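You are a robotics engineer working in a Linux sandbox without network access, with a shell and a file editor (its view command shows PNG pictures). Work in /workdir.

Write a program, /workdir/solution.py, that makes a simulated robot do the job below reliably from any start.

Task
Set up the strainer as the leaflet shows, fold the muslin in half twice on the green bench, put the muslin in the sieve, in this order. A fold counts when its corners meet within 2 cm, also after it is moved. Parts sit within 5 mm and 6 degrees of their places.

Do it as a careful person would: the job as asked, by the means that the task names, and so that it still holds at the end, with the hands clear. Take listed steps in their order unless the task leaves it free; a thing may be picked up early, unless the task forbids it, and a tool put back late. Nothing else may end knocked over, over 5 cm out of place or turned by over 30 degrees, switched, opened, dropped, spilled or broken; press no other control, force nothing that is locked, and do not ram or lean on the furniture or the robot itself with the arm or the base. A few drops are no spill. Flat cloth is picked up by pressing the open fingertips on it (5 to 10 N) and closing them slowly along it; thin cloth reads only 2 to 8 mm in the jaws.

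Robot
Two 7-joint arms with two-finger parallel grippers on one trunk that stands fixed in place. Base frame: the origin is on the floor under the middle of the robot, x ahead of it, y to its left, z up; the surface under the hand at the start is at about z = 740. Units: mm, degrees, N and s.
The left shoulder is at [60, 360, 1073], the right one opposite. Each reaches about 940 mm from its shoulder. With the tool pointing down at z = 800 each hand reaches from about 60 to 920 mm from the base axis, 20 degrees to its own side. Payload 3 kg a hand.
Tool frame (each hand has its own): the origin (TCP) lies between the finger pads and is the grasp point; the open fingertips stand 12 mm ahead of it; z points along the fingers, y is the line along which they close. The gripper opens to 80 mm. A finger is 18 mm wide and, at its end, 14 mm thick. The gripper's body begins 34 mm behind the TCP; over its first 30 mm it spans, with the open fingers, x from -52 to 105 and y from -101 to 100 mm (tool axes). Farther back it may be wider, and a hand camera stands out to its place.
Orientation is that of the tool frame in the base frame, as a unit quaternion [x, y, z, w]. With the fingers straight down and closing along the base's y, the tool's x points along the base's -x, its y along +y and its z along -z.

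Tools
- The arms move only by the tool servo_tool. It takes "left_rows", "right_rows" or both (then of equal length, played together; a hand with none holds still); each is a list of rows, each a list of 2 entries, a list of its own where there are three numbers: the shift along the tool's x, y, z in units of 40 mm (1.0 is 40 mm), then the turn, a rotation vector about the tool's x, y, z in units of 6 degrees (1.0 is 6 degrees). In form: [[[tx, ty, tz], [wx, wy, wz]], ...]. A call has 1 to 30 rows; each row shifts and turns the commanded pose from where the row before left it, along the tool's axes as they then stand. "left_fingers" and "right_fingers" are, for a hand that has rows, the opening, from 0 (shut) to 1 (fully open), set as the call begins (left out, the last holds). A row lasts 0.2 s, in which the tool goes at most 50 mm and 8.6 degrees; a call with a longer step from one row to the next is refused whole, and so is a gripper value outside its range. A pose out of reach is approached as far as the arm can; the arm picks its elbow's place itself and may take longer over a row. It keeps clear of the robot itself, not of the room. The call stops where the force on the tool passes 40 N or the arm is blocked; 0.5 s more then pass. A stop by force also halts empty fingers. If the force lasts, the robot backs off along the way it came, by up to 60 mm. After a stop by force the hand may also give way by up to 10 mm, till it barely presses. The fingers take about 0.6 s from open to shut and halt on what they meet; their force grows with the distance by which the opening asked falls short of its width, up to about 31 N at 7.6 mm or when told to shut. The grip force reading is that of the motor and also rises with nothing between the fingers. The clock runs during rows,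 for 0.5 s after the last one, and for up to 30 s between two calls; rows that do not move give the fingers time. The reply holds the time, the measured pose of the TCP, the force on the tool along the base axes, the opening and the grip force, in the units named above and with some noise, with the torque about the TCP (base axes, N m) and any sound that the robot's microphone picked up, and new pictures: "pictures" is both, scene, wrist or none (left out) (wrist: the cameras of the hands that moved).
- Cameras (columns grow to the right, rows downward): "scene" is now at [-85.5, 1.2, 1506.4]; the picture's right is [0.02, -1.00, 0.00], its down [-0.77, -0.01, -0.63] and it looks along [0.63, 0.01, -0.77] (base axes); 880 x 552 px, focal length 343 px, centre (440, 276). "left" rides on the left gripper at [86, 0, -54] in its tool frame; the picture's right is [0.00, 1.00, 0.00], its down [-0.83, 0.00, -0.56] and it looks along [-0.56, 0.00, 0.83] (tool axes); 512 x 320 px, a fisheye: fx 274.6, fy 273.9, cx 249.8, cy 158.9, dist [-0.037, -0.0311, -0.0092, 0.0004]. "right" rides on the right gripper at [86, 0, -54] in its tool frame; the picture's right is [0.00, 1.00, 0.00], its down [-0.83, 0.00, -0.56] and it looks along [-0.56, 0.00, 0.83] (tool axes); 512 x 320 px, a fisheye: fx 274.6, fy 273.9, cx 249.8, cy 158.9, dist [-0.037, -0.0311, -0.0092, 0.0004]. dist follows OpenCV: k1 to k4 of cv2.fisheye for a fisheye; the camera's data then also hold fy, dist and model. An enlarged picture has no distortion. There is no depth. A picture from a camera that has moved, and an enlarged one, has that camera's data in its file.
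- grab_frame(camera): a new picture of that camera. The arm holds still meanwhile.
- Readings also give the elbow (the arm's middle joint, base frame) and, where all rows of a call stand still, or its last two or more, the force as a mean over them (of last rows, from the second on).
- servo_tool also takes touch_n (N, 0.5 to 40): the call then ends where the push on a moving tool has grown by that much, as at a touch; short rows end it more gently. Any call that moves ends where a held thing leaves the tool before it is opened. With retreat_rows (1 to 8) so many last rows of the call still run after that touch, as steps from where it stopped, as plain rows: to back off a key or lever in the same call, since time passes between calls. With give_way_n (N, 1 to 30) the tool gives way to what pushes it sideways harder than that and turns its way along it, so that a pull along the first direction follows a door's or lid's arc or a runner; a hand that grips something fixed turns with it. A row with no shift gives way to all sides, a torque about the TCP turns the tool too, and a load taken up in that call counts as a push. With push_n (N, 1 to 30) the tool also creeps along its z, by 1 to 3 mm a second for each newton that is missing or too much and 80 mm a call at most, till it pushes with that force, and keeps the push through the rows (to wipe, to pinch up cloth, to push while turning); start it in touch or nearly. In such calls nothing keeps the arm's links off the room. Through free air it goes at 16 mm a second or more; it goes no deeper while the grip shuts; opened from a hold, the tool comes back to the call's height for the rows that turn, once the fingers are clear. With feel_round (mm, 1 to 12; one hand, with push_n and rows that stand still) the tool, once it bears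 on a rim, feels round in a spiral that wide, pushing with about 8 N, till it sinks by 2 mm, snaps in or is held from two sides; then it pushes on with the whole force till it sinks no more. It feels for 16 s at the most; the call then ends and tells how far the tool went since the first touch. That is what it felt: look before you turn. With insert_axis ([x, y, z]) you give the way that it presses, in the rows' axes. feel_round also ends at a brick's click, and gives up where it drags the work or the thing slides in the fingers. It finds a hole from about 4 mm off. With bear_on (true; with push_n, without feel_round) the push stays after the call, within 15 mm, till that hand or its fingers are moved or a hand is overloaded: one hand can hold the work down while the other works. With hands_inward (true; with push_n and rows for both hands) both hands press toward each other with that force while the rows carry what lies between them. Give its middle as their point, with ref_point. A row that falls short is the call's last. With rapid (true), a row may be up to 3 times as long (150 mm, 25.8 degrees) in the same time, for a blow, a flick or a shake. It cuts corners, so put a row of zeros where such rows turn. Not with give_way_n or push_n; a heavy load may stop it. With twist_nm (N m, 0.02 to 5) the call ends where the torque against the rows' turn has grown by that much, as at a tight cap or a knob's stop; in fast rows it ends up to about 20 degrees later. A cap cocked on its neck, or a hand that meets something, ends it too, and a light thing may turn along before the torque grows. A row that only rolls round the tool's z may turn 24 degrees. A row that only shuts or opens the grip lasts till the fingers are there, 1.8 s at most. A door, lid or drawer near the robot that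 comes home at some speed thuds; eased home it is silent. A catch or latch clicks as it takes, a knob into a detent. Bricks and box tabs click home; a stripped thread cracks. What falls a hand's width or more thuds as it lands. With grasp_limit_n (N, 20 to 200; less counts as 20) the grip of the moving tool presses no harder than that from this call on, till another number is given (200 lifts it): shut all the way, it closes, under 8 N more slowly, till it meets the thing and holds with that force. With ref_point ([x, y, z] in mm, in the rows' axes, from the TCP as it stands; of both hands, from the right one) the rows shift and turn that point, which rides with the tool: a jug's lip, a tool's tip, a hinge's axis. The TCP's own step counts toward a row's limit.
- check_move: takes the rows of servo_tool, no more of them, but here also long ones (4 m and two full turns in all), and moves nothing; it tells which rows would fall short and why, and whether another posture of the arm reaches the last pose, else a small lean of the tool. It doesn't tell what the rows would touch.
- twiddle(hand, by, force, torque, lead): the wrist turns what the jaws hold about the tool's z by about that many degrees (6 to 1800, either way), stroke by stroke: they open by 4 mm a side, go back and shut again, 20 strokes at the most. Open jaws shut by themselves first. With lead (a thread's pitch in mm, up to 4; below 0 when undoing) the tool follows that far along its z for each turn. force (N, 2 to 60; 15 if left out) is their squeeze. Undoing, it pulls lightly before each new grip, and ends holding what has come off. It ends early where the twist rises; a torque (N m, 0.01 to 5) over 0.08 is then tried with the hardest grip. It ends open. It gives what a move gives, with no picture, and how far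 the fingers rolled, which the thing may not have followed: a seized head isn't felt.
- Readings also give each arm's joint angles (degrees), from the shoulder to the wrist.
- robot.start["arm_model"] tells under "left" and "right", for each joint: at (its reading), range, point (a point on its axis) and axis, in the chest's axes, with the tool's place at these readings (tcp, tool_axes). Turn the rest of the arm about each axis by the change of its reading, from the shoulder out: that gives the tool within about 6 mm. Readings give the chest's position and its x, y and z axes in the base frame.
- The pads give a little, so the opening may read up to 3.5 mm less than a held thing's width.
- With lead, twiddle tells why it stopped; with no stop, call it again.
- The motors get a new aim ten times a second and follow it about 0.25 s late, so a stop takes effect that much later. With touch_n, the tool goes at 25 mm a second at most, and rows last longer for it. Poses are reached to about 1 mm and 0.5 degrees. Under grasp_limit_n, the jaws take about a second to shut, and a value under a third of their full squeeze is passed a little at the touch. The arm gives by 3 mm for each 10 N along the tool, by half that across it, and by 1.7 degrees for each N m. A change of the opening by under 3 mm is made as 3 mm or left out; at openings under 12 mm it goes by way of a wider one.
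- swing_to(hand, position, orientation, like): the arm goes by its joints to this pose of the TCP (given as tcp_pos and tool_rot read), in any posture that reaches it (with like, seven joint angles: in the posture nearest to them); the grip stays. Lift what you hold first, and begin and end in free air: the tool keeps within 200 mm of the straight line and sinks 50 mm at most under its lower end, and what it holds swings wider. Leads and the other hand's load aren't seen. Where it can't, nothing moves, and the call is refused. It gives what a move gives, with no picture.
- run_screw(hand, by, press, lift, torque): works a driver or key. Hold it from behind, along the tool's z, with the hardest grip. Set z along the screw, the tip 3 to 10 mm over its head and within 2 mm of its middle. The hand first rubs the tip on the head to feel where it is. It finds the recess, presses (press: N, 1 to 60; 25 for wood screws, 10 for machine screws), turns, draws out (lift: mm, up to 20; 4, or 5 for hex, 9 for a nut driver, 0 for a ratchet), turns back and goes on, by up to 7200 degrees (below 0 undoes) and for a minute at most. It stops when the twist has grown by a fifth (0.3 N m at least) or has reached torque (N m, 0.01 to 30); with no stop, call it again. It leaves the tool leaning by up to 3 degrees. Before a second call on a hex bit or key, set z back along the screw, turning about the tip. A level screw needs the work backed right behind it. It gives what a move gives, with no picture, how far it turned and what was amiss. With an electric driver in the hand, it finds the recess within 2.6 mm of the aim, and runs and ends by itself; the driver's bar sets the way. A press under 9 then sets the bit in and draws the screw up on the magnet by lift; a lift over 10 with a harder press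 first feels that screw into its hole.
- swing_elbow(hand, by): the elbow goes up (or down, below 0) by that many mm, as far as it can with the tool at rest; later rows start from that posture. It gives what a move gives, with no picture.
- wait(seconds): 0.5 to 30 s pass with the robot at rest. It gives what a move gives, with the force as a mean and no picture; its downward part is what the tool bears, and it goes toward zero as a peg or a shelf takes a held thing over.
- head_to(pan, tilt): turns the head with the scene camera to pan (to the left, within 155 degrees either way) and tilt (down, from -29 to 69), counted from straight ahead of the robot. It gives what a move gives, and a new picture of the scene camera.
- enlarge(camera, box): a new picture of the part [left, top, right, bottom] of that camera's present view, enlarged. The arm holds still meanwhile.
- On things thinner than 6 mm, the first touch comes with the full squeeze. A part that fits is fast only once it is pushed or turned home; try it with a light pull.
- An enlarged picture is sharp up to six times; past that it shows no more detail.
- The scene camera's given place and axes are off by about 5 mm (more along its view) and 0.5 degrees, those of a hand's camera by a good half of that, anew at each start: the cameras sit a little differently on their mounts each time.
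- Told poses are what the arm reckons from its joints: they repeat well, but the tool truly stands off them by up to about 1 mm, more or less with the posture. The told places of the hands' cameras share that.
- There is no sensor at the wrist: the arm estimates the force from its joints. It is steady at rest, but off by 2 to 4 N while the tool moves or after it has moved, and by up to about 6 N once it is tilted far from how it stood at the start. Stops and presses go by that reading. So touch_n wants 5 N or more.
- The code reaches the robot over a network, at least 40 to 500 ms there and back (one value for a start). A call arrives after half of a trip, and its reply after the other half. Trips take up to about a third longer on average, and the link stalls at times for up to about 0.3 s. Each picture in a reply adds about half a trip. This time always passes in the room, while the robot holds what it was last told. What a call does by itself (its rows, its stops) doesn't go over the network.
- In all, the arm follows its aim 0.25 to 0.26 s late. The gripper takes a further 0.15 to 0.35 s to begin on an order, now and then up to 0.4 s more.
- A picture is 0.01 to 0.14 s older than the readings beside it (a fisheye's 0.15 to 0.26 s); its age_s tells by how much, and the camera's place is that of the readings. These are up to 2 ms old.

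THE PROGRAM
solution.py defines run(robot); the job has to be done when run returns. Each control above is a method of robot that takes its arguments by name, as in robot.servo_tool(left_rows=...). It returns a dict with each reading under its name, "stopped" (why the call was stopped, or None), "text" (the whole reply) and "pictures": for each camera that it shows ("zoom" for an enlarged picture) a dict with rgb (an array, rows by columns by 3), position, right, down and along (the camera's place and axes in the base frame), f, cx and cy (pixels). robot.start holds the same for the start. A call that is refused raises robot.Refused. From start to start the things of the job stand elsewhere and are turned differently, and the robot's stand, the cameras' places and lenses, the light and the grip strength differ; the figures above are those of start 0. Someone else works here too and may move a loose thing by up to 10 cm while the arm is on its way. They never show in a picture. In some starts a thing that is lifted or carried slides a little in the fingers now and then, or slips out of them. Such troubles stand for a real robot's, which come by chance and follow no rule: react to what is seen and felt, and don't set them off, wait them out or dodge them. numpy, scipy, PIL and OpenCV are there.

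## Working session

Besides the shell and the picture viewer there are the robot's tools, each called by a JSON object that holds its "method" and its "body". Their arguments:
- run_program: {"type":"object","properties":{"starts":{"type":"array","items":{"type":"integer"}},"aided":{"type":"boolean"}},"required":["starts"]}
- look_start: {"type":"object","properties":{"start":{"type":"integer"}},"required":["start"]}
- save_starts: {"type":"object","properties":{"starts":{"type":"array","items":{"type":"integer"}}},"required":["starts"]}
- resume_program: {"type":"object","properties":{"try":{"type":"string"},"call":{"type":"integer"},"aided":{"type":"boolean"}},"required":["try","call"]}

Start 0 reads:
time_s: 0.0
left_tcp_pos: [537.9, 99.1, 1067.8]
left_tool_rot: [0.001, 1.0, 0.0, 0.001]
left_ft_force: [0.0, 0.0, 0.0]
left_ft_torque: [0.0, 0.0, 0.0]
left_opening: 80.0
left_grip_force: 0.1
left_joint angles: [21.6, -0.3, 7.0, 119.4, 0.0, 60.9, 28.6]
left_elbow: [131.0, 321.0, 1389.1]
right_tcp_pos: [472.3, -369.3, 1088.0]
right_tool_rot: [0.0, 1.0, 0.0, 0.0]
right_ft_force: [0.0, 0.0, 0.0]
right_ft_torque: [0.0, 0.0, 0.0]
right_opening: 80.0
right_grip_force: 0.1
right_joint angles: [-1.5, -24.4, 0.2, 141.2, 0.1, 63.1, -1.4]
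right_elbow: [4.9, -358.0, 1395.2]
chest position: [-0.1, -0.0, 1073.0]
chest axes: [[1.0, 0.0, 0.0], [0.0, 1.0, 0.0], [0.0, 0.0, 1.0]]
head pan, tilt: [0.9, 50.7]
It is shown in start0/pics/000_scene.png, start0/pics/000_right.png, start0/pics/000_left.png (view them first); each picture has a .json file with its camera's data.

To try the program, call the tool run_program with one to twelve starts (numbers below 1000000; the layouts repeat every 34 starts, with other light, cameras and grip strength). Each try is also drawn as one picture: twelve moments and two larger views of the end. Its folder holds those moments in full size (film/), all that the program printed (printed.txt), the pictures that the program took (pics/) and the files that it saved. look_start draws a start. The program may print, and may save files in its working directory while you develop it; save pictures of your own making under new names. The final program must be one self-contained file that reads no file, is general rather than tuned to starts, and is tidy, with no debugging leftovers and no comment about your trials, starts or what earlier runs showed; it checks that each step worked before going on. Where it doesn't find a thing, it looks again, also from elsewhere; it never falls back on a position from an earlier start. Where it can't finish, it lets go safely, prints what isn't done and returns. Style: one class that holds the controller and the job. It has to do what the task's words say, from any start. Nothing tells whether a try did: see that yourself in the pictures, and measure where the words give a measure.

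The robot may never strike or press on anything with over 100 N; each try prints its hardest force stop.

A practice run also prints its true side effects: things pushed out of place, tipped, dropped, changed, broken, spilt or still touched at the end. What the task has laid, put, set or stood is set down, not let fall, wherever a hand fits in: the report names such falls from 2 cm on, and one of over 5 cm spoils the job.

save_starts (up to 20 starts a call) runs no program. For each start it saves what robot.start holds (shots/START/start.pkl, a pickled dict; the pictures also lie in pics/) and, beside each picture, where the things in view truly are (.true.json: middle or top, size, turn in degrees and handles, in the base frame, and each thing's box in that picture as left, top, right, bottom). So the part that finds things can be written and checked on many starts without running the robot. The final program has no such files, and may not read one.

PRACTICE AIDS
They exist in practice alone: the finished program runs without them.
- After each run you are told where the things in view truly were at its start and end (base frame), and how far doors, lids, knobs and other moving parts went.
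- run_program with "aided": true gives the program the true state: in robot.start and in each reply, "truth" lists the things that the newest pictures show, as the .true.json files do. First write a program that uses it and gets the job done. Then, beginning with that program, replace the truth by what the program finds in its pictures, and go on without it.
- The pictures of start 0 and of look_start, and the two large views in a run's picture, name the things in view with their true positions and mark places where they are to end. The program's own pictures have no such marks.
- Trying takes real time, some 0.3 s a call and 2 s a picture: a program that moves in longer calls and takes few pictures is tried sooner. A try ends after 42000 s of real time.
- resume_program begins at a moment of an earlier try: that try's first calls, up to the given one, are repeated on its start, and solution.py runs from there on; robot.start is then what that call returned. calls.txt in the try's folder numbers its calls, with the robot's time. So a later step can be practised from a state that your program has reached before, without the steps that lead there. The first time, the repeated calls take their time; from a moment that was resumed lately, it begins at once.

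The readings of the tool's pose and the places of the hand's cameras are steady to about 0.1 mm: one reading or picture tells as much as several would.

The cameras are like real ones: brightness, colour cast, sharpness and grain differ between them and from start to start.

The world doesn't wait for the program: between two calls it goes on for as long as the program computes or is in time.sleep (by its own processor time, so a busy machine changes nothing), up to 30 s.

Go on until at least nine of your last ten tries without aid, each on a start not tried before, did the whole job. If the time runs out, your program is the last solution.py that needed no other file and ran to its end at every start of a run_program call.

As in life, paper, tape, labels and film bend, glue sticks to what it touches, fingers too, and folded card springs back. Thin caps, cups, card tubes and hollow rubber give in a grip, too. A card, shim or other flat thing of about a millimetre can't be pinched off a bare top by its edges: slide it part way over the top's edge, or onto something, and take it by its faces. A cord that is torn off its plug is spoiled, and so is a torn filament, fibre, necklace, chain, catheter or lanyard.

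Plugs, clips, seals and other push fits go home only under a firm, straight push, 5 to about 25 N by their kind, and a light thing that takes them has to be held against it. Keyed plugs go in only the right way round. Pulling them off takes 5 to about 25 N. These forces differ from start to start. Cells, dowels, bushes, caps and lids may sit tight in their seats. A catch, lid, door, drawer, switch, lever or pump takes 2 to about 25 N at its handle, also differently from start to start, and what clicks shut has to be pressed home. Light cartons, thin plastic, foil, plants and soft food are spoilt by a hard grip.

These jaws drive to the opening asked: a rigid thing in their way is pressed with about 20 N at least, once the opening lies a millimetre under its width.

```bash
cd /workdir && ls -laR . | head -50 && cat start0/pics/*.json; nproc; free -g; python3 -c "import sys,cv2,scipy,numpy;print(sys.version,cv2.__version__,scipy.__version__,numpy.__version__)"
```

```text
.:
total 16
drwxr-xr-x  4 agent agent 4096 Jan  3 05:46 .
drwxr-xr-x 22 root  root  4096 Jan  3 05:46 ..
drwxr-xr-x  2 agent agent 4096 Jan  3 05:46 pics
drwxr-xr-x  3 agent agent 4096 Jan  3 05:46 start0

./pics:
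total 8
drwxr-xr-x 2 agent agent 4096 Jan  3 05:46 .
drwxr-xr-x 4 agent agent 4096 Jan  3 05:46 ..

./start0:
total 12
drwxr-xr-x 3 agent agent 4096 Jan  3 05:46 .
drwxr-xr-x 4 agent agent 4096 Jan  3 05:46 ..
drwxr-xr-x 2 agent agent 4096 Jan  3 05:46 pics

./start0/pics:
total 1048
drwxr-xr-x 2 agent agent   4096 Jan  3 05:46 .
drwxr-xr-x 3 agent agent   4096 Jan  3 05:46 ..
-rw-r--r-- 1 agent agent    268 Jan  1  1970 000_left.json
-rw-r--r-- 1 agent agent 214525 Jan  1  1970 000_left.png
-rw-r--r-- 1 agent agent    271 Jan  1  1970 000_right.json
-rw-r--r-- 1 agent agent 236543 Jan  1  1970 000_right.png
-rw-r--r-- 1 agent agent    194 Jan  1  1970 000_scene.json
-rw-r--r-- 1 agent agent 595723 Jan  1  1970 000_scene.png
{"position": [452.7, 98.5, 1122.1], "right": [0.0008, 1.0, 0.0016], "down": [0.8261, -0.0016, 0.5635], "along": [0.5635, 0.0009, -0.8261], "f": 274.6, "cx": 249.8, "cy": 158.9, "fy": 273.9, "dist": [-0.037, -0.0311, -0.0092, 0.0004], "model": "fisheye", "age_s": 0.21}{"position": [385.4, -370.0, 1142.1], "right": [-0.0009, 1.0, 0.0001], "down": [0.8266, 0.0006, 0.5628], "along": [0.5628, 0.0006, -0.8266], "f": 274.6, "cx": 249.8, "cy": 158.9, "fy": 273.9, "dist": [-0.037, -0.0311, -0.0092, 0.0004], "model": "fisheye", "age_s": 0.249}{"position": [-85.5, 1.2, 1506.4], "right": [0.0152, -0.9999, 0.0], "down": [-0.7742, -0.0118, -0.6329], "along": [0.6328, 0.0096, -0.7743], "f": 342.6, "cx": 440.0, "cy": 276.0, "age_s": 0.063}2
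               total        used        free      shared  buff/cache   available
Mem:               3           0           3           0           0           3
Swap:              0           0           0
3.13.15 (main, Aug  5 2026, 12:25:43) [GCC 15.3.0] 4.12.0 1.16.1 2.3.5
```

View /workdir/start0/pics/000_scene.png

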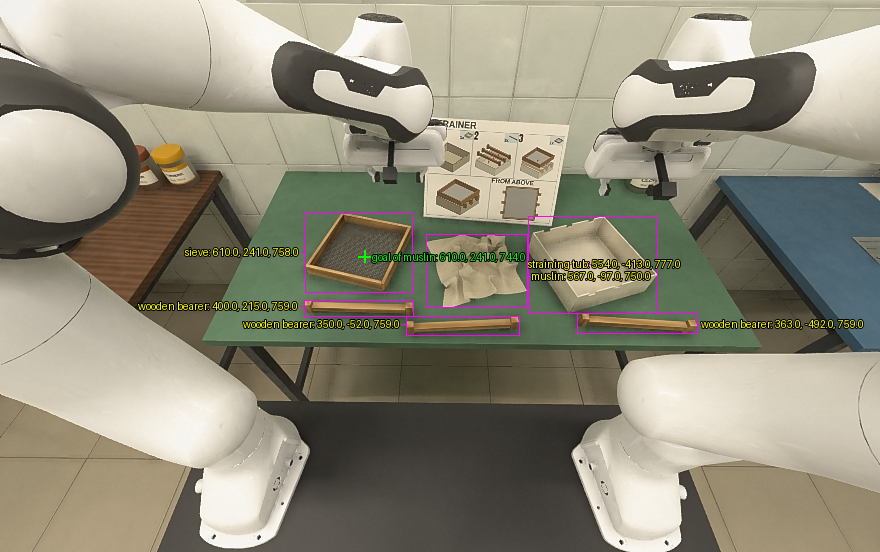

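View /workdir/start0/pics/000_left.png

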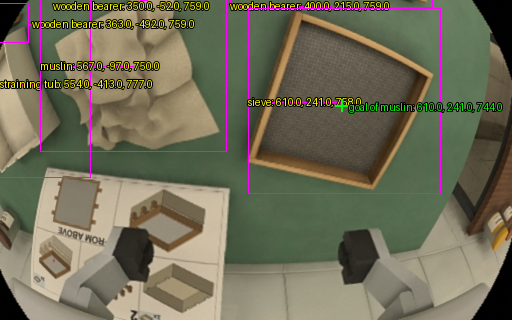

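View /workdir/start0/pics/000_right.png

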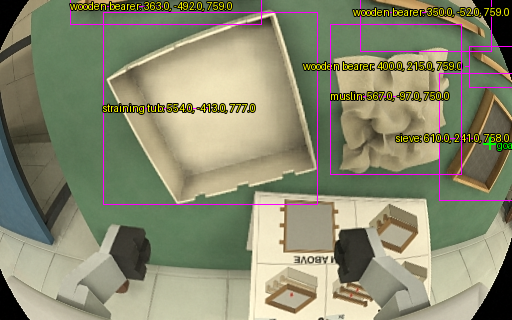

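{"method": "save_starts", "body": {"starts": [0,1,2,3,4,5,6,7,8,9,10,11,12,13,14,15,16,17,18,19]}}

```text
shots/0: start.pkl, pics/000_scene.true.json, pics/000_right.true.json, pics/000_left.true.json
shots/1: start.pkl, pics/000_scene.true.json, pics/000_right.true.json, pics/000_left.true.json
shots/2: start.pkl, pics/000_scene.true.json, pics/000_right.true.json, pics/000_left.true.json
shots/3: start.pkl, pics/000_scene.true.json, pics/000_right.true.json, pics/000_left.true.json
shots/4: start.pkl, pics/000_scene.true.json, pics/000_right.true.json, pics/000_left.true.json
shots/5: start.pkl, pics/000_scene.true.json, pics/000_right.true.json, pics/000_left.true.json
shots/6: start.pkl, pics/000_scene.true.json, pics/000_right.true.json, pics/000_left.true.json
shots/7: start.pkl, pics/000_scene.true.json, pics/000_right.true.json, pics/000_left.true.json
shots/8: start.pkl, pics/000_scene.true.json, pics/000_right.true.json, pics/000_left.true.json
shots/9: start.pkl, pics/000_scene.true.json, pics/000_right.true.json, pics/000_left.true.json
shots/10: start.pkl, pics/000_scene.true.json, pics/000_right.true.json, pics/000_left.true.json
shots/11: start.pkl, pics/000_scene.true.json, pics/000_right.true.json, pics/000_left.true.json
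shots/12: start.pkl, pics/000_scene.true.json, pics/000_right.true.json, pics/000_left.true.json
shots/13: start.pkl, pics/000_scene.true.json, pics/000_right.true.json, pics/000_left.true.json
shots/14: start.pkl, pics/000_scene.true.json, pics/000_right.true.json, pics/000_left.true.json
shots/15: start.pkl, pics/000_scene.true.json, pics/000_right.true.json, pics/000_left.true.json
shots/16: start.pkl, pics/000_scene.true.json, pics/000_right.true.json, pics/000_left.true.json
shots/17: start.pkl, pics/000_scene.true.json, pics/000_right.true.json, pics/000_left.true.json
shots/18: start.pkl, pics/000_scene.true.json, pics/000_right.true.json, pics/000_left.true.json
shots/19: start.pkl, pics/000_scene.true.json, pics/000_right.true.json, pics/000_left.true.json
```

```bash
cd /workdir && ls shots/0 shots/0/pics; cat shots/0/pics/000_scene.true.json; echo; python3 -c "
import pickle
d=pickle.load(open('shots/0/start.pkl','rb'))
for k,v in d.items():
    if k=='pictures':
        for c,p in v.items(): print(c,{a:(b if a!='rgb' else b.shape) for a,b in p.items()})
    else: print(repr(k),repr(v))
"
```

```text
shots/0:
pics
start.pkl

shots/0/pics:
000_left.json
000_left.png
000_left.true.json
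000_right.json
000_right.png
000_right.true.json
000_scene.json
000_scene.png
000_scene.true.json
{"time_s": 0.0, "things": [{"name": "straining tub", "centre": [554.0, -413.0, 777.0], "size": [240.0, 240.0, 75.0], "yaw": 18.0, "tilt": 0, "foot_top_z": [740.0, 815.0], "box": [528, 216, 657, 313]}, {"name": "wooden bearer", "centre": [400.0, 215.0, 759.0], "size": [279.0, 18.0, 38.0], "yaw": -91.0, "tilt": 0, "foot_top_z": [740.0, 778.0], "box": [304, 300, 413, 316]}, {"name": "wooden bearer", "centre": [350.0, -52.0, 759.0], "size": [279.0, 18.0, 38.0], "yaw": -86.0, "tilt": 0, "foot_top_z": [740.0, 778.0], "box": [406, 316, 519, 335]}, {"name": "wooden bearer", "centre": [363.0, -492.0, 759.0], "size": [279.0, 18.0, 38.0], "yaw": 87.0, "tilt": 0, "foot_top_z": [740.0, 778.0], "box": [577, 313, 697, 333]}, {"name": "sieve", "centre": [610.0, 241.0, 758.0], "size": [236.0, 236.0, 36.0], "yaw": -105.0, "tilt": 0, "foot_top_z": [740.0, 776.0], "box": [305, 213, 412, 292]}, {"name": "muslin", "centre": [567.0, -97.0, 750.0], "corners": [[417.0, -2.0, 741.0], [474.0, -237.0, 741.0], [684.0, -194.0, 741.0], [659.0, 52.0, 741.0]], "top_z": 776.0, "own_corners": [[417.0, -2.0, 741.0], [474.0, -237.0, 741.0], [684.0, -194.0, 741.0], [659.0, 52.0, 741.0]], "lies_open": 0.57, "box": [426, 234, 527, 307]}, {"name": "green bench", "top": [670.0, -100.0, 740.0], "size": [1380.0, 700.0], "yaw": -90.0}, {"name": "sieve", "top": [610.0, 241.0, 744.0], "size": [214.0, 214.0], "yaw": -105.0}]}
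'stopped' None
'text' 'time_s: 0.0\nleft_tcp_pos: [537.9, 99.1, 1067.8]\nleft_tool_rot: [0.001, 1.0, 0.0, 0.001]\nleft_ft_force: [0.0, 0.0, 0.0]\nleft_ft_torque: [0.0, 0.0, 0.0]\nleft_opening: 80.0\nleft_grip_force: 0.1\nleft_joint angles: [21.6, -0.3, 7.0, 119.4, 0.0, 60.9, 28.6]\nleft_elbow: [131.0, 321.0, 1389.1]\nright_tcp_pos: [472.3, -369.3, 1088.0]\nright_tool_rot: [0.0, 1.0, 0.0, 0.0]\nright_ft_force: [0.0, 0.0, 0.0]\nright_ft_torque: [0.0, 0.0, 0.0]\nright_opening: 80.0\nright_grip_force: 0.1\nright_joint angles: [-1.5, -24.4, 0.2, 141.2, 0.1, 63.1, -1.4]\nright_elbow: [4.9, -358.0, 1395.2]\nchest position: [-0.1, -0.0, 1073.0]\nchest axes: [[1.0, 0.0, 0.0], [0.0, 1.0, 0.0], [0.0, 0.0, 1.0]]\nhead pan, tilt: [0.9, 50.7]'
'time_s' 0.0
'left_tcp_pos' [537.9, 99.1, 1067.8]
'left_tool_rot' [0.001, 1.0, 0.0, 0.001]
'left_ft_force' [0.0, 0.0, 0.0]
'left_ft_torque' [0.0, 0.0, 0.0]
'left_opening' 80.0
'left_grip_force' 0.1
'left_joint angles' [21.6, -0.3, 7.0, 119.4, 0.0, 60.9, 28.6]
'left_elbow' [131.0, 321.0, 1389.1]
'right_tcp_pos' [472.3, -369.3, 1088.0]
'right_tool_rot' [0.0, 1.0, 0.0, 0.0]
'right_ft_force' [0.0, 0.0, 0.0]
'right_ft_torque' [0.0, 0.0, 0.0]
'right_opening' 80.0
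'right_grip_force' 0.1
'right_joint angles' [-1.5, -24.4, 0.2, 141.2, 0.1, 63.1, -1.4]
'right_elbow' [4.9, -358.0, 1395.2]
'chest position' [-0.1, -0.0, 1073.0]
'chest axes' [[1.0, 0.0, 0.0], [0.0, 1.0, 0.0], [0.0, 0.0, 1.0]]
'head pan, tilt' [0.9, 50.7]
scene {'position': array([-8.5500e+01,  1.2000e+00,  1.5064e+03]), 'right': array([ 0.0152, -0.9999,  0.    ]), 'down': array([-0.7742, -0.0118, -0.6329]), 'along': array([ 0.6328,  0.0096, -0.7743]), 'f': 342.6, 'cx': 440.0, 'cy': 276.0, 'age_s': 0.063, 'rgb': (552, 880, 3)}
right {'position': array([ 385.4, -370. , 1142.1]), 'right': array([-9.e-04,  1.e+00,  1.e-04]), 'down': array([8.266e-01, 6.000e-04, 5.628e-01]), 'along': array([ 5.628e-01,  6.000e-04, -8.266e-01]), 'f': 274.6, 'cx': 249.8, 'cy': 158.9, 'fy': 273.9, 'dist': array([-0.037 , -0.0311, -0.0092,  0.0004]), 'model': 'fisheye', 'age_s': 0.249, 'rgb': (320, 512, 3)}
left {'position': array([ 452.7,   98.5, 1122.1]), 'right': array([8.0e-04, 1.0e+00, 1.6e-03]), 'down': array([ 0.8261, -0.0016,  0.5635]), 'along': array([ 0.5635,  0.0009, -0.8261]), 'f': 274.6, 'cx': 249.8, 'cy': 158.9, 'fy': 273.9, 'dist': array([-0.037 , -0.0311, -0.0092,  0.0004]), 'model': 'fisheye', 'age_s': 0.21, 'rgb': (320, 512, 3)}
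'arm_model' {'left': {'at': [21.64, -0.32, 7.0, 119.41, -0.04, 60.87, 28.61], 'range': [[-164.0, 164.0], [-99.0, 99.0], [-164.0, 164.0], [6.0, 174.0], [-164.0, 164.0], [-33.0, 179.0], [-209.0, 119.0]], 'point': [[60.0, 360.0, 0.0], [60.0, 360.0, 0.0], [58.4, 360.7, 316.0], [130.8, 321.1, 316.5], [460.5, 141.1, 201.8], [460.5, 141.1, 201.8], [537.8, 98.9, 94.9]], 'axis': [[0.0, 0.0, -1.0], [0.3688, 0.9295, 0.0], [0.0052, -0.0021, -1.0], [0.4794, 0.8776, 0.0007], [-0.767, 0.4186, 0.4863], [0.4797, 0.8774, 0.0012], [-0.0011, -0.0008, 1.0]], 'slides': [False, False, False, False, False, False, False], 'tcp': [537.9, 99.0, -5.1], 'tool_axes': [[-1.0, 0.0009, -0.0011], [0.0009, 1.0, 0.0008], [0.0011, 0.0008, -1.0]]}, 'right': {'at': [-1.52, -24.37, 0.21, 141.23, 0.07, 63.15, -1.38], 'range': [[-164.0, 164.0], [-99.0, 99.0], [-164.0, 164.0], [6.0, 174.0], [-164.0, 164.0], [-33.0, 179.0], [-209.0, 119.0]], 'point': [[60.0, -360.0, 0.0], [60.0, -360.0, 0.0], [-70.4, -356.5, 287.8], [4.8, -358.2, 321.9], [384.5, -367.2, 222.0], [384.5, -367.2, 222.0], [472.5, -369.3, 115.0]], 'axis': [[0.0, 0.0, 1.0], [0.0265, 0.9996, 0.0], [-0.4126, 0.0109, 0.9109], [0.0231, 0.9997, -0.0015], [0.8919, -0.0213, -0.4517], [0.0237, 0.9997, -0.0005], [0.0, -0.0005, -1.0]], 'slides': [False, False, False, False, False, False, False], 'tcp': [472.5, -369.4, 15.0], 'tool_axes': [[-1.0, -0.0005, 0.0], [-0.0005, 1.0, -0.0005], [0.0, -0.0005, -1.0]]}}
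```

{"method": "save_starts", "body": {"starts": [20,21,22,23,24,25,26,27,28,29,30,31,32,33]}}

```text
shots/20: start.pkl, pics/000_scene.true.json, pics/000_right.true.json, pics/000_left.true.json
shots/21: start.pkl, pics/000_scene.true.json, pics/000_right.true.json, pics/000_left.true.json
shots/22: start.pkl, pics/000_scene.true.json, pics/000_right.true.json, pics/000_left.true.json
shots/23: start.pkl, pics/000_scene.true.json, pics/000_right.true.json, pics/000_left.true.json
shots/24: start.pkl, pics/000_scene.true.json, pics/000_right.true.json, pics/000_left.true.json
shots/25: start.pkl, pics/000_scene.true.json, pics/000_right.true.json, pics/000_left.true.json
shots/26: start.pkl, pics/000_scene.true.json, pics/000_right.true.json, pics/000_left.true.json
shots/27: start.pkl, pics/000_scene.true.json, pics/000_right.true.json, pics/000_left.true.json
shots/28: start.pkl, pics/000_scene.true.json, pics/000_right.true.json, pics/000_left.true.json
shots/29: start.pkl, pics/000_scene.true.json, pics/000_right.true.json, pics/000_left.true.json
shots/30: start.pkl, pics/000_scene.true.json, pics/000_right.true.json, pics/000_left.true.json
shots/31: start.pkl, pics/000_scene.true.json, pics/000_right.true.json, pics/000_left.true.json
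shots/32: start.pkl, pics/000_scene.true.json, pics/000_right.true.json, pics/000_left.true.json
shots/33: start.pkl, pics/000_scene.true.json, pics/000_right.true.json, pics/000_left.true.json
```

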